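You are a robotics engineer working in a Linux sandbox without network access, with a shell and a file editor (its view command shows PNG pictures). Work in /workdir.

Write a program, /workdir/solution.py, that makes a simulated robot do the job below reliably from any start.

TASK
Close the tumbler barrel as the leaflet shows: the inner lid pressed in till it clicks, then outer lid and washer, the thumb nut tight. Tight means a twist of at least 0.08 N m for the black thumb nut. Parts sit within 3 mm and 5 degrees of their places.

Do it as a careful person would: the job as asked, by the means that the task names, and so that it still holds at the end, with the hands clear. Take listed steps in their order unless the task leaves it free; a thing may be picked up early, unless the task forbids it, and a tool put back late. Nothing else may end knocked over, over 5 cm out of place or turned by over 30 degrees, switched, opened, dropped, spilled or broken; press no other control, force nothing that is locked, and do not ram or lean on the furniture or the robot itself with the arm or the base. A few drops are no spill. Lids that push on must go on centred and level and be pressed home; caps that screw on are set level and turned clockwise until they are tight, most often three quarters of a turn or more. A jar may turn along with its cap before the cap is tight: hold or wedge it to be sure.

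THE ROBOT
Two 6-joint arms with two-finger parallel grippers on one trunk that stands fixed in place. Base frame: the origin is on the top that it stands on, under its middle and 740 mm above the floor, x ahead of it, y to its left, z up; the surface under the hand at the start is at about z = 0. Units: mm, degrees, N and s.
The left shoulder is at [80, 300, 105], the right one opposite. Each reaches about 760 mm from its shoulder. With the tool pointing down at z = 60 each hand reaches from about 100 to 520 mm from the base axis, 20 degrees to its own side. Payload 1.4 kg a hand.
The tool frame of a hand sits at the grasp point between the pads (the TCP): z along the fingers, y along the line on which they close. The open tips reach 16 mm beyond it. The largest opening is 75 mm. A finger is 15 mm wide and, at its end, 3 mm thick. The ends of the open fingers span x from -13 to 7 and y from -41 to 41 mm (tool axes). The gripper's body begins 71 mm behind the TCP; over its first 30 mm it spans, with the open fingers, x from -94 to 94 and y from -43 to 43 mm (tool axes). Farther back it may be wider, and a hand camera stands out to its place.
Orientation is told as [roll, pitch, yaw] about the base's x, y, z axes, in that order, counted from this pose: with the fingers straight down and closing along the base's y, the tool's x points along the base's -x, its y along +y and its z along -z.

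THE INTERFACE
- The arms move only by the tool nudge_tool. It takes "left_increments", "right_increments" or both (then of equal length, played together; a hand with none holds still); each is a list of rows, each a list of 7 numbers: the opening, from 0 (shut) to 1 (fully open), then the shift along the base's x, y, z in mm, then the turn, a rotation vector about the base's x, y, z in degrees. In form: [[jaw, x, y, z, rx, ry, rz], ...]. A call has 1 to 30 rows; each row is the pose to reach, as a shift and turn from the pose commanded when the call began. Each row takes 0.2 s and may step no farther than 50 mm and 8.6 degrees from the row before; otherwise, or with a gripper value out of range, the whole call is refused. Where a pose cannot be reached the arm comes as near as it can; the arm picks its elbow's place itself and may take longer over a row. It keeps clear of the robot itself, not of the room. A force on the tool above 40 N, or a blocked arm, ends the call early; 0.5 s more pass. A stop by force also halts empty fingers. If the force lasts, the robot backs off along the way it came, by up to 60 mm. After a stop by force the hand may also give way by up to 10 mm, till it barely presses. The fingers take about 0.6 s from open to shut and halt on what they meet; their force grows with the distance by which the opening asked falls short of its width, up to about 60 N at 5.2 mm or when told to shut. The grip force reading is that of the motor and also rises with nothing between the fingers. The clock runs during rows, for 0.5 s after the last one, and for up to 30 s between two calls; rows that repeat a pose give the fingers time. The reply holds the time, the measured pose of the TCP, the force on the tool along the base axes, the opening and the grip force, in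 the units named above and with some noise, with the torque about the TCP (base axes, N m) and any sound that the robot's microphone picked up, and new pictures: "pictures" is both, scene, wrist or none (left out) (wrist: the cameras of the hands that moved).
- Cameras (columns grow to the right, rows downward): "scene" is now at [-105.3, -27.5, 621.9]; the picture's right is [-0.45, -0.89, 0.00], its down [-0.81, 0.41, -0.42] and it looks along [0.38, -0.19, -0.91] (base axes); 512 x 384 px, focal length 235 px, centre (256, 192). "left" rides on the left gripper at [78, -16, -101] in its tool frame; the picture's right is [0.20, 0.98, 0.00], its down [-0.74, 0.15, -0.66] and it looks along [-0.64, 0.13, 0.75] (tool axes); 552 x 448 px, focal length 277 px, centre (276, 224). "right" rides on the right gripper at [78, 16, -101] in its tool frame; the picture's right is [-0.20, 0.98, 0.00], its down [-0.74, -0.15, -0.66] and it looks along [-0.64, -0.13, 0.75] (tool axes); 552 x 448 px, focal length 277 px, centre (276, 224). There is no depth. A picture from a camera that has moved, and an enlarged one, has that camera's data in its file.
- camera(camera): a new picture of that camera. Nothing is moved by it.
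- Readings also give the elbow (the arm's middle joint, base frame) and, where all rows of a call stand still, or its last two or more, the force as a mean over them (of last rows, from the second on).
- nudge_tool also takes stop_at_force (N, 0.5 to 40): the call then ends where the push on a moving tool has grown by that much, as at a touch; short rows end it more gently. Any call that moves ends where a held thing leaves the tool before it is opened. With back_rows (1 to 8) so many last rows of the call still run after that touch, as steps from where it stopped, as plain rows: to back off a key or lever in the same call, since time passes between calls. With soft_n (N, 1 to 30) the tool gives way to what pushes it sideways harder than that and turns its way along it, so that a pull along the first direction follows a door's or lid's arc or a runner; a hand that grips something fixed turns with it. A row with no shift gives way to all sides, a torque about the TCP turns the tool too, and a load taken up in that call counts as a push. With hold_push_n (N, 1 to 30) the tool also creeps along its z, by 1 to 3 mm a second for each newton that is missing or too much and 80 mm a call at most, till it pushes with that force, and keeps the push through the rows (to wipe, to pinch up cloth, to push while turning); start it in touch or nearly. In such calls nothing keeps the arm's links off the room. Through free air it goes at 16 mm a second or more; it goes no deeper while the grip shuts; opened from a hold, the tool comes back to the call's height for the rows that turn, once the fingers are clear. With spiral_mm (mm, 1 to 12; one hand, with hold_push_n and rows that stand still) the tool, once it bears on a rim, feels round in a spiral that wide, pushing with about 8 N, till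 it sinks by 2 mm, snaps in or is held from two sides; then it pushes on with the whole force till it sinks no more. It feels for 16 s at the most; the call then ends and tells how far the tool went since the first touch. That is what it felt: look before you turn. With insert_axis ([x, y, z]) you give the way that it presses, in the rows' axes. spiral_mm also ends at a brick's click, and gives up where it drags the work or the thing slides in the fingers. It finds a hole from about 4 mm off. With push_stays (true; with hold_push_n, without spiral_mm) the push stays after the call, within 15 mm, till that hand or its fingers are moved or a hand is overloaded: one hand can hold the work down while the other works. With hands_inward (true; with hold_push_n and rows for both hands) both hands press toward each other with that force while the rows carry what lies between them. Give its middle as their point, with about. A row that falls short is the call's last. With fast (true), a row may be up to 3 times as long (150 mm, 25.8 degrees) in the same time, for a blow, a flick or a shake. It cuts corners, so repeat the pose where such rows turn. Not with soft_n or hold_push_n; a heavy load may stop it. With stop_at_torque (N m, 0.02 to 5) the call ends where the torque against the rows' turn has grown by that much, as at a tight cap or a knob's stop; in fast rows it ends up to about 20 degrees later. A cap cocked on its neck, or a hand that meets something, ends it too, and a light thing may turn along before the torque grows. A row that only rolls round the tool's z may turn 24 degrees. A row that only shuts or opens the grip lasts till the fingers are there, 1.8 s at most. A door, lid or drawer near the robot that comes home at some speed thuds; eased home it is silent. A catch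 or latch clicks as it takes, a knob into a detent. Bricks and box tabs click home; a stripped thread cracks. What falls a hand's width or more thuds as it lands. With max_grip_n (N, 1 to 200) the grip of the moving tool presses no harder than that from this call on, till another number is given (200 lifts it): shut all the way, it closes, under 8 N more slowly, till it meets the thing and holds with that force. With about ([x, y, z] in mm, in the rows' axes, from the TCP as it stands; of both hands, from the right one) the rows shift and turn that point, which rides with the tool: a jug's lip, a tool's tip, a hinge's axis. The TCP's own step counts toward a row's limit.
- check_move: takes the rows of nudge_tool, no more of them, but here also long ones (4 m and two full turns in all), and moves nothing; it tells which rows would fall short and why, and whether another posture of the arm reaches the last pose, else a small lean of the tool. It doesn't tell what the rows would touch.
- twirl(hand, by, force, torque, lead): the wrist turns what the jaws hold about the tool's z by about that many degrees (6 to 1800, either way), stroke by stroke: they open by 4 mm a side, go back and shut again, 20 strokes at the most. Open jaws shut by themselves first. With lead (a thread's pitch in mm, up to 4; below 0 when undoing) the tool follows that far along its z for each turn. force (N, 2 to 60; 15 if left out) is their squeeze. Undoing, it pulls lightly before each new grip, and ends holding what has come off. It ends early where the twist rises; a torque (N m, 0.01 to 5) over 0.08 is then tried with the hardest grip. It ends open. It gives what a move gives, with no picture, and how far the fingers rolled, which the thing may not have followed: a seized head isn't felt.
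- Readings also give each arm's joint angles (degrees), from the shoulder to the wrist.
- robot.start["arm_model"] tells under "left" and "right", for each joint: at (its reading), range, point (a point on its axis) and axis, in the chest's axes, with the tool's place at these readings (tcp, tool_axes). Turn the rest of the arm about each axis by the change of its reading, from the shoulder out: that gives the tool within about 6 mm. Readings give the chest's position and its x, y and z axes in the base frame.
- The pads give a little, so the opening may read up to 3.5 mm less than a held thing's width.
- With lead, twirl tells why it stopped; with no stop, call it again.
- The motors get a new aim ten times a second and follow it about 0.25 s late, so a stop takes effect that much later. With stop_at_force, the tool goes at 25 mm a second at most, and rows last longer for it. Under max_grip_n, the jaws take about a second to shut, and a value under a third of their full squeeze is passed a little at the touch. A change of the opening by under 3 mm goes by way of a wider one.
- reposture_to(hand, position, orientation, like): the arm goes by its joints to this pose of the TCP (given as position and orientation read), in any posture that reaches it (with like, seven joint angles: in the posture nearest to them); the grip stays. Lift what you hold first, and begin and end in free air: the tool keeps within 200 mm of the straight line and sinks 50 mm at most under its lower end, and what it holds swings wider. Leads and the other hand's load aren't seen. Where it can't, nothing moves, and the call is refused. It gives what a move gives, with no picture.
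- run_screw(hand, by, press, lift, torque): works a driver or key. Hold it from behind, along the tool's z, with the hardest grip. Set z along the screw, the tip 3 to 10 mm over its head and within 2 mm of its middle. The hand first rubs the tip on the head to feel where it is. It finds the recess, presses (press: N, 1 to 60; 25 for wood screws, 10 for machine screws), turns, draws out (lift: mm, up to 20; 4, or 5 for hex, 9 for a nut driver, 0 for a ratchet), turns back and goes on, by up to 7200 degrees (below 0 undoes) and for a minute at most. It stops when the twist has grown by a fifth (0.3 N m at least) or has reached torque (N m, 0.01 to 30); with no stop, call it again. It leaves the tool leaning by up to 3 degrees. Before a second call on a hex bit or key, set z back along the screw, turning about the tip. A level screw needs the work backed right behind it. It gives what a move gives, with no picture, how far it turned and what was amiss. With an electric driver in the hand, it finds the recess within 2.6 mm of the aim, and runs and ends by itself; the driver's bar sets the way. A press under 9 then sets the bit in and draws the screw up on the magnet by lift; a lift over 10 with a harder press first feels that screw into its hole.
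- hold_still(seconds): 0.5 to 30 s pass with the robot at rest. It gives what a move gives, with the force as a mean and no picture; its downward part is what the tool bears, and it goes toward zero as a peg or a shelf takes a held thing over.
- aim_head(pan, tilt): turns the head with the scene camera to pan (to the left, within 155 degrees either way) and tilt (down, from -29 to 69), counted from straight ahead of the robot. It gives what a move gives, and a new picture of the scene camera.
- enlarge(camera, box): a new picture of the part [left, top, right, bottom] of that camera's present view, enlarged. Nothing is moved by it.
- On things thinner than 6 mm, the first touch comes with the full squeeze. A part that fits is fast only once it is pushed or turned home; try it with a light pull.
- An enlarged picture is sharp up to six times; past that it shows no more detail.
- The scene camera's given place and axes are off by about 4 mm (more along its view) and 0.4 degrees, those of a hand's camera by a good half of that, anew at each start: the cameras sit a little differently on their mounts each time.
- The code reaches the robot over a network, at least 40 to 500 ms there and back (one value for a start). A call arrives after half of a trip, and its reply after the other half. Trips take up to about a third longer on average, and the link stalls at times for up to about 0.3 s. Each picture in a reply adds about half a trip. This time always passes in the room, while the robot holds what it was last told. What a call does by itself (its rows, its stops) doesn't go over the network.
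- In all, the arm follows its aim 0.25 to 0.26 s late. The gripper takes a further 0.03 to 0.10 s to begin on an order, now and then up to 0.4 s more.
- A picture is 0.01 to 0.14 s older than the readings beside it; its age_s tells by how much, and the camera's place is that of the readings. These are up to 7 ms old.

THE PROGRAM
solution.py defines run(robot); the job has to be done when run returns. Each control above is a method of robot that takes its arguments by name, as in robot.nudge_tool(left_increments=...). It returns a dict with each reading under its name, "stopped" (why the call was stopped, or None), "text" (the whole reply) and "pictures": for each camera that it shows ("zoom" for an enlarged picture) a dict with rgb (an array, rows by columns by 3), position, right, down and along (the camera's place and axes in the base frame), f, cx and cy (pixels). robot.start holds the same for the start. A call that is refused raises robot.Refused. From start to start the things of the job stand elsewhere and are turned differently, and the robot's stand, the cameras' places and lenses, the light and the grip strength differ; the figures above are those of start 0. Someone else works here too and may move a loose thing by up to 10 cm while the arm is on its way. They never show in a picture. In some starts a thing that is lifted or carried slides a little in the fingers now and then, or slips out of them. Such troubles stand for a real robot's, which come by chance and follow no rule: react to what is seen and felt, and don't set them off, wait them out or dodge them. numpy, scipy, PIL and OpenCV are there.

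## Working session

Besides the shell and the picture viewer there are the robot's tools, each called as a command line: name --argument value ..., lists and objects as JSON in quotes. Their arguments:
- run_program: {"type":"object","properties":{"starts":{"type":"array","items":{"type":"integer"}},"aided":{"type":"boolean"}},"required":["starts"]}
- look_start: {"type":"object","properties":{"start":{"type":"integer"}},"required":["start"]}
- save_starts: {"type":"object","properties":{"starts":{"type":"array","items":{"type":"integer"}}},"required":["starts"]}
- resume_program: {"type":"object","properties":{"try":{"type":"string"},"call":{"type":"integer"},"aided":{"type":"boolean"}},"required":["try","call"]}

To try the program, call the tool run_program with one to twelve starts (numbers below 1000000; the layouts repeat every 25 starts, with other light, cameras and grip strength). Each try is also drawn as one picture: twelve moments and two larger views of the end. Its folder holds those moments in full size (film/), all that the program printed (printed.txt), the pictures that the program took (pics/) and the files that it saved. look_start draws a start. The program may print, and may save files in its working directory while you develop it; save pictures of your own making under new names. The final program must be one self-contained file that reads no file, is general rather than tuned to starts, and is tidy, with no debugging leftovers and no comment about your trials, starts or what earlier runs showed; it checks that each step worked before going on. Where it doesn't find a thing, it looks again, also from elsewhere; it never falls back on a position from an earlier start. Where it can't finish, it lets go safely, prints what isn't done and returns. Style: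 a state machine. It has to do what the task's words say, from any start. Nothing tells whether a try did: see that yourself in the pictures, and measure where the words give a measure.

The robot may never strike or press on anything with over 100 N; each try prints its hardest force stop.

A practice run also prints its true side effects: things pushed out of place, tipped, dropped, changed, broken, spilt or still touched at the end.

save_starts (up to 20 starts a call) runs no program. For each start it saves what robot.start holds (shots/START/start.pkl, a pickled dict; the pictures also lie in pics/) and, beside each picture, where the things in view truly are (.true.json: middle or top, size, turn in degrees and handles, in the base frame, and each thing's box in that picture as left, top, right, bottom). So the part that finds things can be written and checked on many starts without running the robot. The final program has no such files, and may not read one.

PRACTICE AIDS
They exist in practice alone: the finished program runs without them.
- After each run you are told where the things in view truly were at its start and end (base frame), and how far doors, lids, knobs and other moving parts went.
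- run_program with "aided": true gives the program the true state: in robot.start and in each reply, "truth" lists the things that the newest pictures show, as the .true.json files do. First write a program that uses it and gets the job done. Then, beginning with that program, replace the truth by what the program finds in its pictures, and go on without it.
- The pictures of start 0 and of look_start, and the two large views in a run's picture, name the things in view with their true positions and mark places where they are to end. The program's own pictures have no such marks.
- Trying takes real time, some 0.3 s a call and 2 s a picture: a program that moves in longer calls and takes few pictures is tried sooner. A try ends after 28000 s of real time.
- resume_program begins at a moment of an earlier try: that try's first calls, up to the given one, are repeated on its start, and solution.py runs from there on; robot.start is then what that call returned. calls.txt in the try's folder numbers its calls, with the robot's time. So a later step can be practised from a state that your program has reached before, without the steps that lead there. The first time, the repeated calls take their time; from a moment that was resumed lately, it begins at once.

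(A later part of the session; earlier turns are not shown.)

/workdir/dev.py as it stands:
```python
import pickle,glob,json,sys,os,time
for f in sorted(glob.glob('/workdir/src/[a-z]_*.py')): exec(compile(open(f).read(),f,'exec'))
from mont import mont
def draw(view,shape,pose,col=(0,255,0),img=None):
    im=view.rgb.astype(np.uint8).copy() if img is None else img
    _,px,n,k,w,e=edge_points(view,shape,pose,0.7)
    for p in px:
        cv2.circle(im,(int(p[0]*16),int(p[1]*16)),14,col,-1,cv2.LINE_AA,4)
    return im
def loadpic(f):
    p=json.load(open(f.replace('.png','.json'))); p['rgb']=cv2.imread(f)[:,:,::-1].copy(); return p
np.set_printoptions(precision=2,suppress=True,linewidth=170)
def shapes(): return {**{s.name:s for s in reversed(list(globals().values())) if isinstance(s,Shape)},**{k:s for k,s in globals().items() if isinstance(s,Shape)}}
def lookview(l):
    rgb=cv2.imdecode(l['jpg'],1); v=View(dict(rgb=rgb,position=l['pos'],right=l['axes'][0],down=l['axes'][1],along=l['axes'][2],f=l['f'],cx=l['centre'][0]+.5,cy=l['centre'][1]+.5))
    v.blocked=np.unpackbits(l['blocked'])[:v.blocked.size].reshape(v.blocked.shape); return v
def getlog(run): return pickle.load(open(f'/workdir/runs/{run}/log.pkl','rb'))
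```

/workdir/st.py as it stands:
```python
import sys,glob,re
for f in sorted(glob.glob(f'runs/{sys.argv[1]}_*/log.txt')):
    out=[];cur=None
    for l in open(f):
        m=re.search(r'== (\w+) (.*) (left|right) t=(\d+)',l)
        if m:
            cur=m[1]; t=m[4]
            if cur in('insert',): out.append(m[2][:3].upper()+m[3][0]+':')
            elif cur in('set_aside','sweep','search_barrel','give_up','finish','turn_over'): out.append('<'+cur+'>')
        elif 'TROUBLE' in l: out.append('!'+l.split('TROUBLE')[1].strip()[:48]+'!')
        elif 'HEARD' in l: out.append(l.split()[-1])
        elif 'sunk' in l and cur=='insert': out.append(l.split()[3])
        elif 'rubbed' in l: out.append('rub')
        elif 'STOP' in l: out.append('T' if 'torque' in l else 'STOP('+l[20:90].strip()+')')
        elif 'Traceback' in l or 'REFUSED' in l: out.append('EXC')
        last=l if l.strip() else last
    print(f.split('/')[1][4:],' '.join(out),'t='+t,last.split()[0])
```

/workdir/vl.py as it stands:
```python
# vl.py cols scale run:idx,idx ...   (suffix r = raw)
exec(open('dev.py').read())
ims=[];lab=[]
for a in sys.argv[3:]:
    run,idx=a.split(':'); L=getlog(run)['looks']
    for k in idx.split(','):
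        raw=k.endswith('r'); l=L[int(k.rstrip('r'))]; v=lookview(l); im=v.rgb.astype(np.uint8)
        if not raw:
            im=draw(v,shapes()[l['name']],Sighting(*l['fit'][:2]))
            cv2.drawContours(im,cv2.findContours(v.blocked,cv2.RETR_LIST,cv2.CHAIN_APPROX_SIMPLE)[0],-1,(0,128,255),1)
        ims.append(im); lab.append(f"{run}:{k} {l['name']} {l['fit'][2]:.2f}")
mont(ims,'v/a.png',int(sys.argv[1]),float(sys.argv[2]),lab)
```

run_program --starts '[70,72,63,73,94,96,97,95]' --aided true

```text
start 70: the program ran to its end; ended at 742 s after 494 calls; force stops 0; side effects: none; picture: runs/024_start70/film.png
truly, at the start (base frame, mm): tumbler barrel middle [194.0, 238.0, 40.0], turned 19.0 degrees; outer lid middle [185.0, -139.0, 19.0], turned 169.0 degrees; brass washer middle [122.0, -33.0, 18.0], turned 95.0 degrees; inner lid middle [216.0, 29.0, 31.0], turned 39.0 degrees; black thumb nut middle [71.0, 89.0, 7.0], turned -74.0 degrees; purple display cloth middle [386.0, -501.0, 16.0], its own corners [[361.0, -488.0, 1.0], [365.0, -599.0, 1.0], [334.0, -558.0, 3.0], [462.0, -469.0, 1.0]], 31% lying open; tumbler barrel leaflet middle [444.0, 85.0, 133.0], turned -91.0 degrees; lid board middle [181.0, -79.0, 9.0], turned -85.0 degrees; yellow dusting cloth middle [163.0, -562.0, 21.0], its own corners [[224.0, -541.0, 1.0], [181.0, -633.0, 1.0], [125.0, -586.0, 1.0], [163.0, -456.0, 1.0]], 22% lying open
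truly, at the end (base frame, mm): tumbler barrel middle [194.0, 236.0, 40.0], turned 19.0 degrees; outer lid middle [193.0, 236.0, 84.0], turned -32.0 degrees; inner lid middle [194.0, 236.0, 90.0], turned 75.0 degrees; black thumb nut middle [194.0, 236.0, 102.0], turned -100.0 degrees; purple display cloth middle [386.0, -501.0, 16.0], its own corners [[361.0, -488.0, 1.0], [365.0, -599.0, 1.0], [334.0, -558.0, 3.0], [462.0, -469.0, 1.0]], 31% lying open; tumbler barrel leaflet middle [444.0, 85.0, 133.0], turned -91.0 degrees; yellow dusting cloth middle [163.0, -562.0, 21.0], its own corners [[224.0, -541.0, 1.0], [181.0, -633.0, 1.0], [125.0, -586.0, 1.0], [163.0, -456.0, 1.0]], 22% lying open; lid board middle [181.0, -79.0, 9.0], turned -85.0 degrees
The barrel is closed.

start 72: the program ran to its end; ended at 666 s after 372 calls; force stops 0; side effects: none; picture: runs/024_start72/film.png
truly, at the start (base frame, mm): tumbler barrel middle [179.0, -205.0, 40.0], turned -130.0 degrees; outer lid middle [601.0, -117.0, 19.0], turned -157.0 degrees; brass washer middle [428.0, -204.0, 18.0], turned 173.0 degrees; inner lid middle [316.0, -158.0, 22.0], turned -80.0 degrees; black thumb nut middle [555.0, -272.0, 11.0], turned -139.0 degrees; lid board middle [484.0, -155.0, 9.0], turned -7.0 degrees; tumbler barrel leaflet middle [313.0, 115.0, 133.0], turned -2.0 degrees
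truly, at the end (base frame, mm): tumbler barrel middle [179.0, -205.0, 40.0], turned -130.0 degrees; outer lid middle [609.0, -115.0, 18.0], turned -159.0 degrees; inner lid middle [179.0, -205.0, 90.0], turned -74.0 degrees; black thumb nut middle [555.0, -272.0, 11.0], turned -139.0 degrees; tumbler barrel leaflet middle [313.0, 115.0, 133.0], turned -2.0 degrees
Trouble: the outer lid is not where it was
Trouble: the outer lid is not in the hand as it should be
Trouble: the outer lid is not where it was
Trouble: the outer lid is not where it was
Trouble: the outer lid is nowhere to be seen
Trouble: the outer lid is not where it was
Trouble: the right arm has no free way
Trouble: the right arm has no free way
Trouble: the right arm has no free way
Trouble: the right arm has no free way
Trouble: the right arm has no free way
Trouble: the right arm has no free way
Trouble: the right arm has no free way
Not done: the outer lid put on, the washer put on, the thumb nut tightened

start 63: the program ran to its end; ended at 882 s after 653 calls; force stops 1, the hardest at 40 N; side effects: none; picture: runs/024_start63/film.png
truly, at the start (base frame, mm): tumbler barrel middle [9.0, -151.0, 40.0], turned 121.0 degrees; outer lid middle [337.0, -244.0, 19.0], turned -123.0 degrees; brass washer middle [192.0, -243.0, 18.0], turned 147.0 degrees; inner lid middle [231.0, -132.0, 31.0], turned 94.0 degrees; black thumb nut middle [63.0, 54.0, 7.0], turned 65.0 degrees; lid board middle [264.0, -224.0, 9.0], turned -33.0 degrees; tumbler barrel leaflet middle [338.0, 63.0, 133.0], turned -50.0 degrees; purple display cloth middle [698.0, -364.0, 16.0], its own corners [[671.0, -373.0, 1.0], [752.0, -449.0, 1.0], [702.0, -441.0, 3.0], [729.0, -288.0, 1.0]],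 31% lying open; yellow dusting cloth middle [584.0, -564.0, 21.0], its own corners [[612.0, -506.0, 1.0], [646.0, -603.0, 1.0], [573.0, -609.0, 1.0], [508.0, -490.0, 1.0]], 22% lying open
truly, at the end (base frame, mm): tumbler barrel middle [11.0, -151.0, 40.0], turned 121.0 degrees; outer lid middle [11.0, -151.0, 84.0], turned 16.0 degrees; brass washer middle [11.0, -152.0, 94.0], turned -147.0 degrees; inner lid middle [11.0, -151.0, 90.0], turned -163.0 degrees; black thumb nut middle [11.0, -151.0, 108.0], turned -96.0 degrees; lid board middle [264.0, -224.0, 9.0], turned -33.0 degrees; tumbler barrel leaflet middle [338.0, 63.0, 133.0], turned -50.0 degrees
Trouble: the right arm fell short
Trouble: the inner lid does not click
Trouble: the right arm was held up
Trouble: the inner lid does not click
Trouble: the inner lid does not click
Trouble: the inner lid does not click
Trouble: the inner lid does not click
Trouble: the inner lid does not click
Trouble: the right arm was stopped: stopped in row 3 (right hand): the force on the tool passed its limit at 40 N (the readings are from after the stop); the commanded pose is now the measured one
Trouble: the inner lid does not click
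Trouble: the inner lid does not click
Trouble: the inner lid does not click
Not done: the thumb nut tightened

start 73: the program ran to its end; ended at 642 s after 387 calls; force stops 0; side effects: none; picture: runs/024_start73/film.png
truly, at the start (base frame, mm): tumbler barrel middle [198.0, 161.0, 40.0], turned -134.0 degrees; outer lid middle [201.0, -186.0, 19.0], turned -177.0 degrees; brass washer middle [108.0, -38.0, 18.0], turned 91.0 degrees; inner lid middle [204.0, 14.0, 31.0], turned 107.0 degrees; black thumb nut middle [124.0, 37.0, 9.0], turned 130.0 degrees; tumbler barrel leaflet middle [402.0, 94.0, 133.0], turned -94.0 degrees; purple display cloth middle [386.0, -501.0, 16.0], its own corners [[361.0, -488.0, 1.0], [365.0, -599.0, 1.0], [334.0, -558.0, 3.0], [462.0, -469.0, 1.0]], 31% lying open; lid board middle [165.0, -87.0, 9.0], turned -89.0 degrees; yellow dusting cloth middle [163.0, -562.0, 21.0], its own corners [[224.0, -541.0, 1.0], [181.0, -633.0, 1.0], [125.0, -586.0, 1.0], [163.0, -456.0, 1.0]], 22% lying open
truly, at the end (base frame, mm): tumbler barrel middle [198.0, 162.0, 40.0], turned -135.0 degrees; outer lid middle [197.0, 161.0, 84.0], turned -106.0 degrees; inner lid middle [198.0, 162.0, 90.0], turned 114.0 degrees; black thumb nut middle [198.0, 162.0, 102.0], turned 53.0 degrees; tumbler barrel leaflet middle [402.0, 94.0, 133.0], turned -94.0 degrees; purple display cloth middle [386.0, -501.0, 16.0], its own corners [[361.0, -488.0, 1.0], [365.0, -599.0, 1.0], [334.0, -558.0, 3.0], [462.0, -469.0, 1.0]], 31% lying open; yellow dusting cloth middle [163.0, -562.0, 21.0], its own corners [[224.0, -541.0, 1.0], [181.0, -633.0, 1.0], [125.0, -586.0, 1.0], [163.0, -456.0, 1.0]], 22% lying open; lid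 board middle [165.0, -87.0, 9.0], turned -89.0 degrees
Trouble: the thumb nut does not sit where it belongs
The barrel is closed.

start 94: the program ran to its end; ended at 661 s after 399 calls; force stops 0; side effects: none; picture: runs/024_start94/film.png
truly, at the start (base frame, mm): tumbler barrel middle [280.0, -95.0, 40.0], turned -170.0 degrees; outer lid middle [599.0, -127.0, 19.0], turned 94.0 degrees; brass washer middle [448.0, -210.0, 18.0], turned -172.0 degrees; inner lid middle [487.0, -119.0, 31.0], turned 22.0 degrees; black thumb nut middle [217.0, -192.0, 7.0], turned -110.0 degrees; tumbler barrel leaflet middle [339.0, 135.0, 133.0], turned 12.0 degrees; lid board middle [490.0, -149.0, 9.0], turned 8.0 degrees
truly, at the end (base frame, mm): tumbler barrel middle [282.0, -95.0, 40.0], turned -167.0 degrees; outer lid middle [282.0, -94.0, 84.0], turned 129.0 degrees; brass washer middle [282.0, -94.0, 94.0], turned 54.0 degrees; inner lid middle [282.0, -95.0, 90.0], turned 30.0 degrees; black thumb nut middle [282.0, -95.0, 102.0], turned -95.0 degrees; tumbler barrel leaflet middle [339.0, 135.0, 133.0], turned 12.0 degrees; lid board middle [490.0, -149.0, 9.0], turned 8.0 degrees
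The barrel is closed.

start 96: the program ran to its end; ended at 711 s after 402 calls; force stops 0; side effects: none; picture: runs/024_start96/film.png
truly, at the start (base frame, mm): tumbler barrel middle [245.0, -227.0, 40.0], turned -165.0 degrees; outer lid middle [568.0, -103.0, 19.0], turned -14.0 degrees; brass washer middle [414.0, -198.0, 18.0], turned 175.0 degrees; inner lid middle [358.0, -128.0, 31.0], turned -9.0 degrees; black thumb nut middle [480.0, -289.0, 7.0], turned -130.0 degrees; lid board middle [469.0, -147.0, 9.0], turned -5.0 degrees; tumbler barrel leaflet middle [319.0, 96.0, 133.0], turned 2.0 degrees
truly, at the end (base frame, mm): tumbler barrel middle [246.0, -230.0, 40.0], turned -169.0 degrees; outer lid middle [246.0, -230.0, 84.0], turned -38.0 degrees; inner lid middle [246.0, -230.0, 90.0], turned -34.0 degrees; black thumb nut middle [246.0, -230.0, 102.0], turned -125.0 degrees; tumbler barrel leaflet middle [319.0, 96.0, 133.0], turned 2.0 degrees; lid board middle [469.0, -147.0, 9.0], turned -5.0 degrees
The barrel is closed.

start 97: the program ran to its end; ended at 676 s after 385 calls; force stops 0; side effects: none; picture: runs/024_start97/film.png
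truly, at the start (base frame, mm): tumbler barrel middle [179.0, -205.0, 40.0], turned -130.0 degrees; outer lid middle [601.0, -117.0, 19.0], turned -157.0 degrees; brass washer middle [428.0, -204.0, 18.0], turned 173.0 degrees; inner lid middle [316.0, -158.0, 22.0], turned -80.0 degrees; black thumb nut middle [555.0, -272.0, 11.0], turned -139.0 degrees; lid board middle [484.0, -155.0, 9.0], turned -7.0 degrees; tumbler barrel leaflet middle [313.0, 115.0, 133.0], turned -2.0 degrees
truly, at the end (base frame, mm): tumbler barrel middle [180.0, -207.0, 40.0], turned -134.0 degrees; outer lid middle [180.0, -208.0, 84.0], turned -175.0 degrees; inner lid middle [180.0, -207.0, 90.0], turned -81.0 degrees; black thumb nut middle [180.0, -207.0, 102.0], turned -1.0 degrees; tumbler barrel leaflet middle [313.0, 115.0, 133.0], turned -2.0 degrees; lid board middle [484.0, -155.0, 9.0], turned -7.0 degrees
The barrel is closed.

start 95: the program ran to its end; ended at 813 s after 540 calls; force stops 0; side effects: none; picture: runs/024_start95/film.png
truly, at the start (base frame, mm): tumbler barrel middle [194.0, 238.0, 40.0], turned 19.0 degrees; outer lid middle [185.0, -139.0, 19.0], turned 169.0 degrees; brass washer middle [122.0, -33.0, 18.0], turned 95.0 degrees; inner lid middle [216.0, 29.0, 31.0], turned 39.0 degrees; black thumb nut middle [71.0, 89.0, 7.0], turned -74.0 degrees; purple display cloth middle [386.0, -501.0, 16.0], its own corners [[361.0, -488.0, 1.0], [365.0, -599.0, 1.0], [334.0, -558.0, 3.0], [462.0, -469.0, 1.0]], 31% lying open; tumbler barrel leaflet middle [444.0, 85.0, 133.0], turned -91.0 degrees; lid board middle [181.0, -79.0, 9.0], turned -85.0 degrees; yellow dusting cloth middle [163.0, -562.0, 21.0], its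 own corners [[224.0, -541.0, 1.0], [181.0, -633.0, 1.0], [125.0, -586.0, 1.0], [163.0, -456.0, 1.0]], 22% lying open
truly, at the end (base frame, mm): tumbler barrel middle [190.0, 233.0, 40.0], turned -2.0 degrees; outer lid middle [189.0, 233.0, 84.0], turned -53.0 degrees; inner lid middle [190.0, 233.0, 90.0], turned 41.0 degrees; black thumb nut middle [190.0, 233.0, 102.0], turned -122.0 degrees; purple display cloth middle [386.0, -501.0, 16.0], its own corners [[361.0, -488.0, 1.0], [365.0, -599.0, 1.0], [334.0, -558.0, 3.0], [462.0, -469.0, 1.0]], 31% lying open; tumbler barrel leaflet middle [444.0, 85.0, 133.0], turned -91.0 degrees; yellow dusting cloth middle [163.0, -562.0, 21.0], its own corners [[224.0, -541.0, 1.0], [181.0, -633.0, 1.0], [125.0, -586.0, 1.0], [163.0, -456.0, 1.0]], 22% lying open; lid board middle [181.0, -79.0, 9.0], turned -85.0 degrees
The barrel is closed.
```

```bash
cd /workdir && python3 st.py 024 | cut -c1-900
```

```text
start63 !the right arm fell short! <set_aside> INNr: 10.5 11.4 10.4 3.8 !the inner lid does not click! <set_aside> INNr: 0.4 snap OUTr: 6.0 WASr: 3.3 !the right arm was held up! NUTr: pop 6.2 !the inner lid does not click! <search_barrel> !the inner lid does not click! <search_barrel> !the inner lid does not click! <search_barrel> !the inner lid does not click! <search_barrel> !the inner lid does not click! <search_barrel> STOP(n row 3 (right hand): the force on the tool passed its limit at 40 N () !the right arm was stopped: stopped in row 3 (rig! <search_barrel> !the inner lid does not click! <search_barrel> !the inner lid does not click! <search_barrel> !the inner lid does not click! <give_up> <finish> t=875 [651]
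start70 INNl: -1.6 snap OUTl: -1.7 WASl: 3.8 NUTl: 15.2 rub 15.2 15.3 rub 15.1 15.3 rub 15.1 15.2 rub 15.2 15.2 rub 14.9 4.5 T T <finish> t=736 [492]
start72 INNr: 0.6 snap !the outer lid is not where it was! !the outer lid is not in the hand as it should be! <set_aside> !the outer lid is not where it was! !the outer lid is not where it was! <sweep> !the outer lid is nowhere to be seen! <sweep> !the outer lid is not where it was! !the right arm has no free way! !the right arm has no free way! !the right arm has no free way! !the right arm has no free way! <give_up> <finish> !the right arm has no free way! <give_up> <finish> !the right arm has no free way! <give_up> <finish> !the right arm has no free way! t=664 [372]
start73 INNl: -0.6 snap OUTr: -1.5 WASl: 5.1 NUTl: 4.5 T T !the thumb nut does not sit where it belongs! <search_barrel> <finish> t=633 [385]
start94 INNr: snap -0.8 <set_aside> OUTr: 5.1 WASr: 3.6 NUTr: 5.5 T T T <finish> t=655 [397]
start95 INNl: 9.0 10.1 9.9 -1.0 snap OUTl: 21.2 rub 20.9 20.9 rub 21.0 21.2 rub 21.1 -2.7 WASl: 2.5 NUTl: 14.9 rub 15.0 15.3 rub 15.4 15.5 rub 15.2 4.8 T T <finish> t=808 [538]
start96 INNr: 10.9 12.1 1.2 snap OUTr: 6.5 WASr: 5.0 NUTr: 5.2 T T <finish> t=704 [400]
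start97 INNr: 0.4 snap OUTr: -1.6 WASr: 4.1 NUTr: 5.4 T T <finish> t=670 [383]
```

```bash
cd /workdir && cut -c1-200 runs/024_start72/log.txt | sed -n '/== choose OUTER/,$p' | head -90
```

```text
[66] == choose OUTER right t=104
[66] tilt 28 aside None err [ 0.23 -0.2   0.2   3.35 -1.66 -1.88 -1.63 -2.39  0.19  0.11]
[66] == pick OUTER right t=104
[69]  look 15 OUTER foot [55.49  9.92 44.31] off [ 28.83  11.38 -14.2 ] tilt 11.8 sup 0.25 seen 0.77 at [ 573.86 -114.25   23.71]
[69] TROUBLE the outer lid is not where it was
[69] == recover OUTER right t=110
[69] == survey OUTER right t=110
[77]  look 16 UPTURNED foot [ 609.74 -117.4   -10.7 ] off [ 4.73 -0.44 -3.74] tilt 0.2 sup 0.46 seen 1.00 at [ 609.74 -117.4   -10.7 ]
[78]  look 17 UPTURNED foot [ 298.91 -181.76    8.03] off [-0.22 14.15  2.84] tilt 16.1 sup 0.09 seen 1.00 at [ 298.91 -181.76    8.03]
[79]  look 18 UPTURNED foot [ 128.8  -251.21    1.57] off [-5.2  -8.11 -3.58] tilt 37.1 sup 0.13 seen 0.89 at [ 128.8  -251.21    1.57]
[79] {'thumb nut': [552.0, -264.0, 8.0], 'washer': [427.0, -201.0, 17.0], 'barrel': [178.0, -203.0, 0.0], 'outer lid': [599.0, -116.0, 10.0]} [ 482.  -153.6   -6.9]
[79] == choose OUTER right t=117
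[79] tilt 28 aside None err [ 0.23 -0.2   0.2   3.35 -1.66 -1.88 -1.63 -2.39  0.19  0.11]
[79] == pick OUTER right t=117
[82]  look 19 OUTER foot [29.48  1.55 62.44] off [ 0.95 -0.1  -0.06] tilt 1.4 sup 0.90 seen 1.00 at [ 598.06 -116.51    9.41]
[85]  look 20 OUTER foot [14.84 -1.14 36.76] off [-0.43 -1.07  0.09] tilt 0.0 sup 0.93 seen 0.96 at [ 599.08 -117.09    9.43]
[91] lowered, left 0.2 tcp [ 594.43 -117.81   34.04] roll 1 F [3.5  1.35 2.92] M [-0.04  0.15 -0.03] w 47.4
[95]  look 21 OUTER foot [ 8.54 -0.06 24.64] off [-0.28 -0.38 -1.09] tilt 0.4 sup 0.84 seen 0.89 at [ 596.88 -117.43   42.21]
[95] == carry OUTER right t=155
[97]  look 22 OUTER foot [ 8.54 -0.06 24.64] off [0. 0. 0.] tilt 0.0 sup 0.00 seen 1.00 at [ 160.47 -113.27  119.38]
[98]  look 23 OUTER foot [11.43 -0.07 29.9 ] off [0. 0. 0.] tilt 0.0 sup 0.00 seen 1.00 at [ 158.12 -113.21  113.86]
[99]  look 24 OUTER foot [16.05 -8.85  8.22] off [  7.51  -8.79 -16.42] tilt 37.6 sup 0.19 seen 0.90 at [ 153.62 -125.37  133.88]
[99] TROUBLE the outer lid is not in the hand as it should be
[99] == recover OUTER right t=159
[99] == set_aside OUTER right t=159
[101]  look 25 OUTER foot [ 8.54 -0.07 24.63] off [-0.01 -0.01 -0.01] tilt 0.0 sup 0.79 seen 0.89 at [ 594.69 -114.18   39.16]
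[114] lowered, left 7.0 tcp [ 598.   -117.18   34.16] roll 1 F [-0.48 -0.57  2.11] M [-0.13  0.14  0.05] w 26.4
[119] == choose OUTER right t=197
[119] tilt 28 aside None err [ 0.25 -0.19  0.2   3.32 -1.69 -1.75 -1.65 -2.3   0.24  0.09]
[119] == pick OUTER right t=197
[122]  look 26 OUTER foot [27.65 -0.09 62.57] off [ 2.75 -0.18  4.87] tilt 12.5 sup 0.78 seen 1.00 at [ 605.62 -115.17    8.59]
[122] == choose OUTER right t=199
[122] tilt 44 aside [ 485. -115.    9.] err [ 0.25 -0.22  0.19  3.34 -1.69 -1.75 -1.63 -2.36  0.23  0.15]
[122] == pick OUTER right t=199
[125]  look 27 OUTER foot [31.6  -3.6  46.92] off [ 0.43 -2.4  -0.19] tilt 0.5 sup 0.49 seen 1.00 at [ 605.48 -117.47    8.64]
[125] TROUBLE the outer lid is not where it was
[125] == recover OUTER right t=204
[125] == survey OUTER right t=204
[133]  look 28 OUTER foot [ 618.7  -115.68   -2.17] off [13.69 -0.01 -0.64] tilt 8.0 sup 0.67 seen 1.00 at [ 618.7  -115.68   -2.17]
[134]  look 29 UPTURNED foot [ 586.33 -111.17    9.94] off [-21.56   2.79   4.94] tilt 14.3 sup 0.28 seen 1.00 at [ 586.33 -111.17    9.94]
[135]  look 30 UPTURNED foot [ 130.28 -252.     -2.29] off [-3.44 -9.38 -8.49] tilt 36.1 sup 0.14 seen 0.91 at [ 130.28 -252.     -2.29]
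[136]  look 31 UPTURNED foot [ 314.62 -147.99    0.48] off [ 6.34 -0.1  -3.64] tilt 15.3 sup 0.08 seen 1.00 at [ 314.62 -147.99    0.48]
[136] {'thumb nut': [552.0, -264.0, 8.0], 'washer': [427.0, -201.0, 17.0], 'barrel': [178.0, -203.0, 0.0], 'outer lid': [607.0, -114.0, 8.0]} [ 482.  -153.6   -6.9]
[136] == choose OUTER right t=212
[136] tilt 44 aside [ 485. -115.    9.] err [ 0.25 -0.22  0.19  3.34 -1.69 -1.75 -1.63 -2.36  0.23  0.15]
[136] == pick OUTER right t=212
[139]  look 32 OUTER foot [40.18  2.18 51.9 ] off [ 2.49  0.   -2.01] tilt 1.3 sup 0.72 seen 1.00 at [ 604.34 -114.8     7.83]
[142]  look 33 OUTER foot [18.32  0.84 27.77] off [-0.05  0.56 -1.47] tilt 13.9 sup 0.22 seen 0.96 at [ 604.23 -114.07    9.54]
[142] TROUBLE the outer lid is not where it was
[142] == recover OUTER right t=239
[142] == survey OUTER right t=239
[150]  look 34 OUTER foot [110.8  328.97   6.2 ] off [ -1.82 -10.21   2.67] tilt 13.2 sup 0.60 seen 0.25 at [110.8  328.97   6.2 ]
[151]  look 35 OUTER foot [ 106.58 -319.13    7.  ] off [-3.34 13.09  3.54] tilt 18.3 sup 0.58 seen 0.24 at [ 106.58 -319.13    7.  ]
[152]  look 36 OUTER foot [ 174.14 -208.14  -19.6 ] off [ 16.88   0.71 -32.46] tilt 39.1 sup 0.25 seen 1.00 at [ 174.14 -208.14  -19.6 ]
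[153]  look 37 UPTURNED foot [ 591.65 -111.77    5.25] off [-12.09   1.02   1.7 ] tilt 1.9 sup 0.29 seen 1.00 at [ 591.65 -111.77    5.25]
[154]  look 38 UPTURNED foot [ 131.48 -265.1     3.53] off [ -4.68 -21.59  -1.81] tilt 37.8 sup 0.12 seen 0.82 at [ 131.48 -265.1     3.53]
[155]  look 39 UPTURNED foot [133.91 255.03   5.13] off [-1.85  3.31  1.09] tilt 3.5 sup 0.10 seen 0.70 at [133.91 255.03   5.13]
[161]  look 40 OUTER foot [ 245.07 -239.83  -57.39] off [ 23.24 -14.65 -57.24] tilt 6.4 sup 0.49 seen 1.00 at [ 245.07 -239.83  -57.39]
[162]  look 41 OUTER foot [ 135.33 -210.44    4.01] off [-4.91 -0.82  0.73] tilt 10.5 sup 0.25 seen 1.00 at [ 135.33 -210.44    4.01]
[163]  look 42 OUTER foot [ 152.15 -367.22  -55.41] off [ 41.37 -35.36 -59.08] tilt 37.0 sup 0.59 seen 0.23 at [ 152.15 -367.22  -55.41]
[164]  look 43 UPTURNED foot [ 596.28 -114.2    12.37] off [-7.32  3.96  8.73] tilt 6.2 sup 0.27 seen 1.00 at [ 596.28 -114.2    12.37]
[165]  look 44 UPTURNED foot [ 125.3  -240.56    7.72] off [-11.24   2.09   3.4 ] tilt 39.7 sup 0.13 seen 0.94 at [ 125.3  -240.56    7.72]
[166]  look 45 UPTURNED foot [ 304.84 -184.53    5.23] off [ 3.72 15.89 -0.34] tilt 23.6 sup 0.11 seen 1.00 at [ 304.84 -184.53    5.23]
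[172]  look 46 OUTER foot [ 204.39 -218.13   -7.93] off [ 41.99 -22.27 -16.81] tilt 17.0 sup 0.45 seen 1.00 at [ 204.39 -218.13   -7.93]
[173]  look 47 OUTER foot [109.07 321.81   8.42] off [ -4.06 -16.97   4.89] tilt 21.7 sup 0.67 seen 0.22 at [109.07 321.81   8.42]
[174]  look 48 OUTER foot [ 106.6  -321.81    7.32] off [-3.67 12.12  3.27] tilt 15.7 sup 0.58 seen 0.24 at [ 106.6  -321.81    7.32]
[175]  look 49 UPTURNED foot [ 594.94 -109.2     7.38] off [-1.8   4.09  2.45] tilt 7.0 sup 0.27 seen 1.00 at [ 594.94 -109.2     7.38]
[176]  look 50 UPTURNED foot [ 117.22 -261.48   15.37] off [-19.36 -11.95  10.96] tilt 36.0 sup 0.11 seen 0.87 at [ 117.22 -261.48   15.37]
[177]  look 51 UPTURNED foot [142.5  257.02   4.35] off [ 5.13  5.93 -0.14] tilt 14.6 sup 0.11 seen 0.80 at [142.5  257.02   4.35]
[177] {'thumb nut': [552.0, -264.0, 8.0], 'washer': [427.0, -201.0, 17.0], 'barrel': [178.0, -203.0, 0.0]} [ 482.  -153.6   -6.9]
[177] == sweep OUTER right t=247
[180]  look 52 OUTER foot [-120.14  -17.09   98.34] off [ 2.04  1.55 -5.33] tilt 5.5 sup 0.22 seen 0.29 at [ 107.8  -554.04   28.28]
[181]  look 53 OUTER foot [-166.95  -12.11  115.01] off [-3.84  4.79 -5.36] tilt 2.6 sup 0.17 seen 0.22 at [ 135.81 -590.41    8.62]
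[182]  look 54 OUTER foot [ 41.78  48.53 121.62] off [0. 0. 0.] tilt 0.0 sup 0.00 seen 1.00 at [  65.6  -384.64    4.  ]
[183]  look 55 UPTURNED foot [-153.17  117.42  100.78] off [0. 0. 0.] tilt 0.0 sup 0.00 seen 1.00 at [ 235.04 -504.96    4.  ]
[186]  look 56 OUTER foot [  39.09 -157.89  101.65] off [0. 0. 0.] tilt 0.0 sup 0.00 seen 1.00 at [ 181.1  -203.09    5.56]
[187]  look 57 OUTER foot [-137.4   -30.98  107.85] off [ 1.69  0.17 -2.4 ] tilt 1.9 sup 0.26 seen 0.25 at [114.07   3.78   6.59]
[188]  look 58 OUTER foot [  39.58 -133.02  117.65] off [-7.4  -8.41  1.26] tilt 8.6 sup 0.13 seen 1.00 at [ 155.15 -196.13   -6.78]
[189]  look 59 UPTURNED foot [-428.52  221.48  122.64] off [ 8.07 -3.85 -5.41] tilt 2.2 sup 0.10 seen 1.00 at [-37.79 358.23   9.74]
[190]  look 60 UPTURNED foot [ -92.43 -237.93   73.26] off [ 8.82 11.   -7.45] tilt 2.8 sup 0.08 seen 0.83 at [ 300.47 -102.21   14.74]
[191]  look 61 UPTURNED foot [-321.32  130.94  131.72] off [-19.26   7.79   9.99] tilt 4.1 sup 0.09 seen 1.00 at [ 13.67 228.26  -5.44]
[194]  look 62 OUTER foot [-143.13 -273.52  130.82] off [  0.9  -11.44   9.2 ] tilt 3.3 sup 0.17 seen 1.00 at [  44.44 -232.63   -3.6 ]
[195]  look 63 OUTER foot [-202.43 -196.1   117.26] off [0. 0. 0.] tilt 0.0 sup 0.00 seen 1.00 at [ 132.85 -189.97    4.03]
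[196]  look 64 OUTER foot [ -26.26 -143.51  131.12] off [-0.69 -1.99 -0.2 ] tilt 3.0 sup 0.23 seen 1.00 at [ -1.76 -64.06  -0.69]
[197]  look 65 UPTURNED foot [-122.59 -324.18   96.78] off [ 32.54  52.53 -27.53] tilt 3.6 sup 0.16 seen 0.62 at [   5.79 -268.76   33.12]
[198]  look 66 UPTURNED foot [-100.9  -161.1   110.59] off [ 10.32   9.86 -12.07] tilt 4.9 sup 0.08 seen 1.00 at [  58.35 -113.21   15.79]
[199]  look 67 UPTURNED foot [-143.08 -355.01  130.95] off [-12.73  -9.23   4.12] tilt 5.1 sup 0.14 seen 0.74 at [   7.98 -305.48   -1.29]
[202]  look 68 OUTER foot [ -79.85 -184.79  125.73] off [ 12.15  11.85 -14.35] tilt 1.0 sup 0.14 seen 1.00 at [  76.11 -350.98   17.49]
[203]  look 69 OUTER foot [-163.37  -42.45  164.79] off [  8.33   0.18 -11.92] tilt 4.1 sup 0.31 seen 0.22 at [  83.79 -520.35   13.15]
[204]  look 70 OUTER foot [ -9.25  12.87 127.64] off [0. 0. 0.] tilt 0.0 sup 0.00 seen 1.00 at [ 245.12 -474.72    4.  ]
```

```bash
cd /workdir && cat vg.py && cat src/b_vision.py
```

```text
# like vl.py with gamma boost
exec(open('dev.py').read())
ims=[];lab=[]
for a in sys.argv[3:]:
    run,idx=a.split(':'); L=getlog(run)['looks']
    for k in idx.split(','):
        l=L[int(k.rstrip('rn'))]; v=lookview(l); im=(255*(v.rgb/255)**0.45).astype(np.uint8); sh=shapes()[l['name']]; p=Sighting(*l['fit'][:2]); s=l['fit'][2]
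        if k.endswith('n'): p=locate(v,sh,Sighting(*l['guess']),*l['args']); s=p.support
        if not k.endswith('r'): im=draw(v,sh,p,img=np.ascontiguousarray(im))
        ims.append(im); lab.append(f"{run}:{k} {l['name']} {s:.2f}")
mont(ims,'v/a.png',int(sys.argv[1]),float(sys.argv[2]),lab)

# ---------------------------------------------------------------- pictures

GREY = np.full(3, 1 / 3, np.float32)


class View:
    """A picture with its camera."""

    def __init__(self, picture):
        self.rgb = np.asarray(picture["rgb"])[:, :, :3].astype(np.float32)
        self.pos = np.array(picture["position"], float)
        axes = np.array([picture["right"], picture["down"], picture["along"]], float)
        self.axes = Rotation.from_matrix(axes).as_matrix()
        self.f = float(picture["f"])
        self.centre = np.array([picture["cx"], picture["cy"]], float) - 0.5
        self.size = np.array(self.rgb.shape[1::-1])
        self.blocked = np.zeros(self.rgb.shape[:2], np.uint8)
        self.cache = {}

    def project(self, points):
        local = (np.asarray(points, float) - self.pos) @ self.axes.T
        return local[..., :2] / np.maximum(local[..., 2:], 1.0) * self.f + self.centre

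    def depth(self, point):
        return float((np.asarray(point) - self.pos) @ self.axes[2])

    def scale(self, point):
        """Pixels per mm at a point."""
        return self.f / max(self.depth(point), 1.0)

    def ray(self, pixels):
        xy = (np.asarray(pixels, float) - self.centre) / self.f
        return np.concatenate([xy, np.ones_like(xy[..., :1])], -1) @ self.axes

    def on_level(self, pixels, z):
        ray = self.ray(pixels)
        return self.pos + ray * (z - self.pos[2]) / np.minimum(ray[..., 2:], -1e-3)

    def box(self, point, radius):
        """The part of the picture that holds a ball, or None if it is out of view."""
        pixels = self.project(np.asarray(point) + radius * np.vstack([self.axes, -self.axes]))
        middle = (pixels.min(0) + pixels.max(0)) / 2
        if self.depth(point) < 20 or (middle < 0).any() or (middle > self.size).any():
            return None
        half = self.size * np.clip((np.ptp(pixels, axis=0) / self.size).max(), 1 / 6, 1) / 2
        middle = np.clip(middle, half, self.size - half)
        return [int(round(x)) for x in (*(middle - half), *(middle + half))]

    def shows(self, pixels, margin=2):
        index = np.clip(np.rint(pixels), 0, self.size - 1).astype(int)
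        inside = ((pixels >= margin) & (pixels <= self.size - 1 - margin)).all(-1)
        return inside & (self.blocked[index[..., 1], index[..., 0]] == 0)

    def block(self, corners=(), balls=()):
        """Marks a convex body, given by its corners, and balls (x, y, z, radius) as not to be looked at."""
        if len(corners):
            cv2.fillConvexPoly(self.blocked, cv2.convexHull(np.rint(self.project(corners)).astype(np.int32)), 1)
        for ball in balls:
            if self.depth(ball[:3]) > ball[3]:
                centre = tuple(int(round(c)) for c in np.clip(self.project(ball[:3]), -1e5, 1e5))
                cv2.circle(self.blocked, centre, int(ball[3] * self.scale(ball[:3])), 1, -1)

    def blurred(self, sigma, low, high):
        """A blurred part of the picture that holds the pixels from low to high, and its top left corner."""
        patch, corner = self.cache.get(sigma, (self.rgb[:0, :0], low))
        if (low < corner).any() or (high > corner + patch.shape[1::-1]).any():
            corner, end = np.maximum(low - 30, 0), high + 30
            patch = cv2.GaussianBlur(self.rgb[corner[1]:end[1], corner[0]:end[0]], (0, 0), sigma)
            self.cache = dict([*self.cache.items()][-3:] + [(sigma, (patch, corner))])
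        return patch, corner

    def sample(self, pixels, sigma=0.7):
        flat = np.clip(np.asarray(pixels, np.float32).reshape(-1, 2), 0, self.size - 1)
        padded = np.resize(flat, ((len(flat) // 1024 + 1) * 1024, 2))
        patch, corner = self.blurred(round(sigma, 1), padded.min(0).astype(int), np.ceil(padded.max(0)).astype(int) + 1)
        out = cv2.remap(patch, (padded - corner).astype(np.float32).reshape(-1, 1024, 2), None, cv2.INTER_LINEAR,
                        borderMode=cv2.BORDER_REPLICATE)
        return out.reshape(-1, 3)[:len(flat)].reshape(np.shape(pixels)[:-1] + (3,))


def step_strength(kind, inside, outside):
    """How well the colour step across an edge agrees with the kind of edge, relative to the light."""
    step = outside - inside
    light = (outside + inside) @ GREY / 2 + 25.0
    if kind in ("any", "rim", "hole"):
        return np.sqrt(step ** 2 @ GREY) / light
    if kind in ("dark", "bright"):
        return step @ GREY / light * (1 if kind == "dark" else -1)
    if kind in ("brass", "to brass"):
        return step[..., 2] / light * (1 if kind == "brass" else -1)
    red = (step[..., 0] - step[..., 1]) / light
    if kind == "red":
        return -red + 0.15 * np.abs(step @ GREY) / light
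    if kind == "to red":
        return 0.7 * red - 0.4 * step[..., 1] / light
    warm = (step[..., 0] - step[..., 2]) / light
    return warm * (0.5 if kind == "to orange" else -0.5)


class Shape:
    """A round part. Rings are (radius, height, arc, kind of edge, weight); the arc is 'near', 'far' or
    'all' as seen by the camera. Sides are (radius, bottom, top, kind, weight); solids hide what is behind.
    The bulk is a stack of cylinders (radius, top). The face is (colour, inner radius, outer radius, height).
    Gleam gives the rings of a part whose face mirrors the light."""

    def __init__(self, name, bulk, rings, face=None, sides=(), solids=(), slack=0.45, grip=None, gleam=None):
        self.name, self.bulk, self.slack = name, bulk, slack
        self.looks = [self] + ([Shape(name, bulk, gleam, face)] if gleam else [])
        (self.radius, self.shoulder), self.grip = bulk[0], grip
        self.rings, self.face, self.sides, self.solids = list(rings), face, list(sides), list(solids)

    def outline(self, eye, density=1.0):
        """Edge points seen from `eye` (part's frame): points, points a bit outside, kinds, weights, edges."""
        bearing, distance = np.arctan2(eye[1], eye[0]), max(np.hypot(eye[0], eye[1]), 1e-6)
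        points, tangents, outward, kinds, weights, edges = [], [], [], [], [], []

        def add(p, t, o, kind, weight, edge):
            points.append(p), tangents.append(t), outward.append(o)
            kinds.extend([kind] * len(p)), weights.extend([weight] * len(p)), edges.extend([edge] * len(p))

        for edge, (r, z, arc, kind, weight) in enumerate(self.rings):
            count = max(int(density * (28 + 110 * r / self.radius)), 8)
            a = (np.arange(count) + 0.5) * 2 * np.pi / count
            facing = np.cos(a) - r / distance
            a = bearing + a[{"all": a >= 0, "near": facing > 0.06, "far": facing < -0.03}[arc]]
            radial = np.stack([np.cos(a), np.sin(a), 0 * a], 1)
            add(radial * r + UP * z, np.cross(UP, radial), radial, kind, weight, edge)
        for edge, (r, z0, z1, kind, weight) in enumerate(self.sides, len(self.rings)):
            if distance > 1.15 * r:
                z = np.linspace(z0, z1, max(int(density * 14), 3))
                for a in bearing + np.arccos(r / distance) * np.array([1, -1]):
                    radial = np.tile([np.cos(a), np.sin(a), 0.0], (len(z), 1))
                    add(radial * r + np.outer(z, UP), np.tile(UP, (len(z), 1)), radial, kind, weight, edge)
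        points = np.concatenate(points)
        seen = np.ones(len(points), bool)
        ray = eye - points
        for r, z0, z1 in self.solids:
            rise = np.where(np.abs(ray[:, 2]) < 1e-6, 1e-6, ray[:, 2])
            enter, leave = np.sort([(z0 + 0.3 - points[:, 2]) / rise, (z1 - 0.3 - points[:, 2]) / rise], 0)
            nearest = -(points[:, :2] * ray[:, :2]).sum(1) / np.maximum((ray[:, :2] ** 2).sum(1), 1e-9)
            t = np.clip(nearest, np.maximum(enter, 0), np.maximum(leave, 0))
            seen &= (leave <= 0) | (np.linalg.norm(points[:, :2] + ray[:, :2] * t[:, None], axis=1) > r - 0.3)
        return (points[seen], np.concatenate(tangents)[seen], np.concatenate(outward)[seen],
                np.array(kinds)[seen], np.array(weights)[seen], np.array(edges)[seen])


class Sighting:
    """Where a round part is: the middle of its foot, its axis, and how well the picture bears that out."""

    def __init__(self, foot, axis=UP, support=0.0, seen=1.0):
        self.foot, self.axis = np.array(foot, float), unit(axis)
        self.support, self.seen = support, seen

    def at(self, height):
        return self.foot + self.axis * height

    def moved(self, axes, origin):
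        return Sighting(axes @ self.foot + origin, axes @ self.axis, self.support, self.seen)

    def within(self, axes, origin):
        return self.moved(axes.T, -axes.T @ origin)


def edge_points(view, shape, pose, density=1.0):
    """The part's edges in the picture: points, pixels, outward normals, kinds, weights, edge numbers."""
    basis = np.array([*across(pose.axis), pose.axis])
    local, tangent, outward, kinds, weights, edges = shape.outline(basis @ (view.pos - pose.foot), density)
    points = pose.foot + local @ basis
    pixels = view.project(points)
    along = view.project(points + 0.1 * tangent @ basis) - pixels
    normals = along[:, ::-1] * [1, -1] / np.maximum(np.linalg.norm(along, axis=1, keepdims=True), 1e-9)
    normals *= np.sign((normals * (view.project(points + 0.1 * outward @ basis) - pixels)).sum(1))[:, None]
    return points, pixels, normals, kinds, weights, edges


def find_edges(view, pixels, normals, kinds, reach):
    """Along each normal the best edge within `reach` pixels: its offset and its strength."""
    sigma = max(0.8, reach / 9.0)
    pace = max(0.5, reach / 16.0)
    gap = max(int(round(1.1 * sigma / pace)), 1)
    count = int(np.ceil(reach / pace)) + gap + 1
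    offsets = np.arange(-count, count + 1) * pace
    line = pixels[:, None] + offsets[None, :, None] * normals[:, None]
    side = normals[:, None, ::-1] * [1.5, -1.5]
    colours = sum(view.sample(line + k * side, sigma) for k in (-1, 0, 1)) / 3
    strength = np.zeros((len(pixels), len(offsets) - 2 * gap))
    for kind in set(kinds):
        rows = kinds == kind
        strength[rows] = step_strength(kind, colours[rows, :-2 * gap], colours[rows, 2 * gap:])
    offsets = offsets[gap + 1:-gap - 1]
    left, middle, right = strength[:, :-2], strength[:, 1:-1], strength[:, 2:]
    merit = np.where((middle >= left) & (middle >= right) & (middle > 0), middle, 0.0)
    liking = merit * np.exp(-(offsets / reach) ** 2)
    for kind, order in (("rim", 1), ("hole", -1)):
        rows = kinds == kind
        passed = np.maximum.accumulate(merit[rows, ::order], 1)
        liking[rows, 1 if order > 0 else -2::order] *= np.exp(-(passed[:, :-1] / 0.06) ** 2) + 0.02
    best = liking.argmax(1)
    rows = np.arange(len(pixels))
    a, b, c = left[rows, best], middle[rows, best], right[rows, best]
    shift = np.clip(0.5 * (a - c) / np.minimum(a - 2 * b + c, -1e-9), -0.5, 0.5)
    return offsets[best] + shift * pace, merit[rows, best]


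def fit_shape(view, shape, pose, reach=4.0, tilt_doubt=10.0, height_doubt=30.0):
    """Draws the part's edges onto those of the picture, from `reach` mm off down to a pixel."""
    start, px = pose, view.scale(pose.foot)
    fine = max(2.0, shape.slack * px)
    steps = list(np.geomspace(max(reach * px, fine), fine, 7)) + [fine, fine]
    support = seen = 0.0
    for span in steps:
        points, pixels, normals, kinds, weights, _ = edge_points(view, shape, pose)
        shown = view.shows(pixels, 3)
        if shown.sum() < 15:
            return Sighting(pose.foot, pose.axis, 0.0, 0.0)
        seen = weights[shown].sum() / weights.sum()
        points, pixels, normals, kinds, weights = (x[shown] for x in (points, pixels, normals, kinds, weights))
        offset, strength = find_edges(view, pixels, normals, kinds, span)
        u, v = across(pose.axis)
        pivot = points.mean(0)
        moves = [np.tile(e, (len(points), 1)) for e in np.eye(3)]
        moves += [np.cross(np.radians(e), points - pivot) for e in (u, v)]
        jacobian = np.stack([((view.project(points + 0.01 * m) - pixels) * normals).sum(1) * 100 for m in moves], 1)
        lean = np.degrees(np.cross(pose.axis, start.axis))
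        prior = np.zeros((3, 5))
        prior[0, :3], prior[1, 3], prior[2, 4] = start.axis / height_doubt, 1 / tilt_doubt, 1 / tilt_doubt
        wanted = np.array([(start.foot - pose.foot) @ start.axis / height_doubt,
                           lean @ u / tilt_doubt, lean @ v / tilt_doubt])
        trust = weights * np.clip(strength / 0.12, 0, 1) / (0.5 * span) ** 2
        change = np.zeros(5)
        for width in (0.7, 0.4, 0.25, 0.2):
            w = trust / (1 + ((offset - jacobian @ change) / (width * span)) ** 2) ** 2
            change = np.linalg.solve((jacobian.T * w) @ jacobian + prior.T @ prior + 1e-4 * np.eye(5),
                                     (jacobian.T * w) @ offset + prior.T @ wanted)
        rotation = turn(change[3] * u + change[4] * v)
        pose = Sighting(pivot + rotation @ (pose.foot - pivot) + change[:3], rotation @ pose.axis)
        close = np.exp(-((offset - jacobian @ change) / (0.45 * fine)) ** 2)
        support = float((weights * close * np.clip(strength / 0.06, 0, 1)).sum() / weights.sum())
    return Sighting(pose.foot, pose.axis, support, seen)


def likely_places(view, shape, pose, spread, pace, count=3, rises=(0.0,)):
    """Slides the part's outline over its own level, `spread` mm each way; gives the best places."""
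    points, pixels, normals, kinds, weights, _ = edge_points(view, shape, pose, 0.45)
    sigma = max(0.8, 0.5 * pace * view.scale(pose.foot))
    u, v = across(pose.axis)
    grid = np.arange(-spread, spread + 0.01, pace)
    sight = unit(view.pos - pose.foot)
    shifts = (grid[:, None, None] * u + grid[None, :, None] * v).reshape(-1, 3)
    shifts = np.concatenate([shifts + sight * rise for rise in rises])
    pixels = view.project(points[None] + shifts[:, None])
    inside, outside, before, after = (view.sample(pixels + 1.2 * sigma * way, sigma) for way in
                                      (-normals, normals, normals[:, ::-1] * [1, -1], normals[:, ::-1] * [-1, 1]))
    strength = -step_strength("any", before, after)
    for kind in set(kinds):
        rows = kinds == kind
        strength[:, rows] += step_strength(kind, inside[:, rows], outside[:, rows])
    shown = view.shows(pixels) * weights
    score = (np.tanh(np.maximum(strength, -0.03) / 0.12) * shown).sum(1) / (0.7 * shown.sum(1) + 0.3 * weights.sum())
    places = []
    for _ in range(count):
        best = score.argmax()
        places.append(Sighting(pose.foot + shifts[best], pose.axis, float(score[best])))
        apart = np.cross(shifts - shifts[best], sight)
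        score[np.linalg.norm(apart, axis=1) < 2.5 * pace] = -9
    return places


def circle(pose, radius, height, count=24):
    u, v = across(pose.axis)
    a = np.arange(count)[:, None] * 2 * np.pi / count
    return pose.at(height) + radius * (np.cos(a) * u + np.sin(a) * v)


def right_colour(view, shape, pose):
    """Whether the part's face has the colour that it should have."""
    if shape.face is None:
        return True
    colour, inner, outer, height = shape.face
    pixels = view.project(np.concatenate([circle(pose, r, height) for r in np.linspace(inner, outer, 3)]))
    pixels = pixels[view.shows(pixels)]
    if len(pixels) < 6:
        return True
    red, green, blue = face = np.median(view.sample(pixels), 0)
    around = np.percentile(view.sample(view.project(circle(pose, shape.radius + 6, 0))).mean(-1), 70)
    tint = (face.max() - face.min()) / (face.mean() + 25)
    if colour == "black":
        return face.mean() < 0.75 * around and tint < 0.25
    if colour == "steel":
        return tint < 0.25
    return (red + green) / 2 - blue > 0.12 * face.mean() or face.mean() > max(around, 200)


def locate(view, shape, guess, spread, tilt_doubt=10.0, height_doubt=30.0, rises=(0.0,)):
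    """The part within `spread` mm of the guess. A part that may lean is also tried at steep angles."""
    pace = min(max(spread / 14, 0.8), 0.12 * shape.radius + 1)
    found = []
    for look in shape.looks:
        for place in likely_places(view, look, guess, spread, pace, 3, rises) if spread > 1 else [guess]:
            for _ in range(1 + (spread > 1)):
                place = fit_shape(view, look, place, max(1.5 * pace, 0.1 * shape.radius), tilt_doubt, height_doubt)
                if place.support > 0.75 and right_colour(view, shape, place):
                    return place
                found.append(place)
    middle = max(found, key=lambda pose: pose.support).at(shape.shoulder / 2)
    if tilt_doubt > 15:
        for lean in (0.3, 0.8):
            for axis in circle(Sighting([0, 0, 0], guess.axis), lean, 1, 6):
                start = Sighting(middle - unit(axis) * shape.shoulder / 2, axis)
                start = likely_places(view, shape, start, 0.4 * shape.radius, pace, 1)[0]
                found.append(fit_shape(view, shape, start, 1.5 * pace + 1, tilt_doubt, height_doubt))
    found = [pose for pose in found if right_colour(view, shape, pose)]
    return max(found, key=lambda pose: pose.support * min(2 * pose.seen, 1), default=Sighting(guess.foot, guess.axis))
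```

```bash
cd /workdir && python3 vg.py 3 0.8 024_start72:15,22,23,24,27,33 2>&1 | tail
```

```text
(no output)
```

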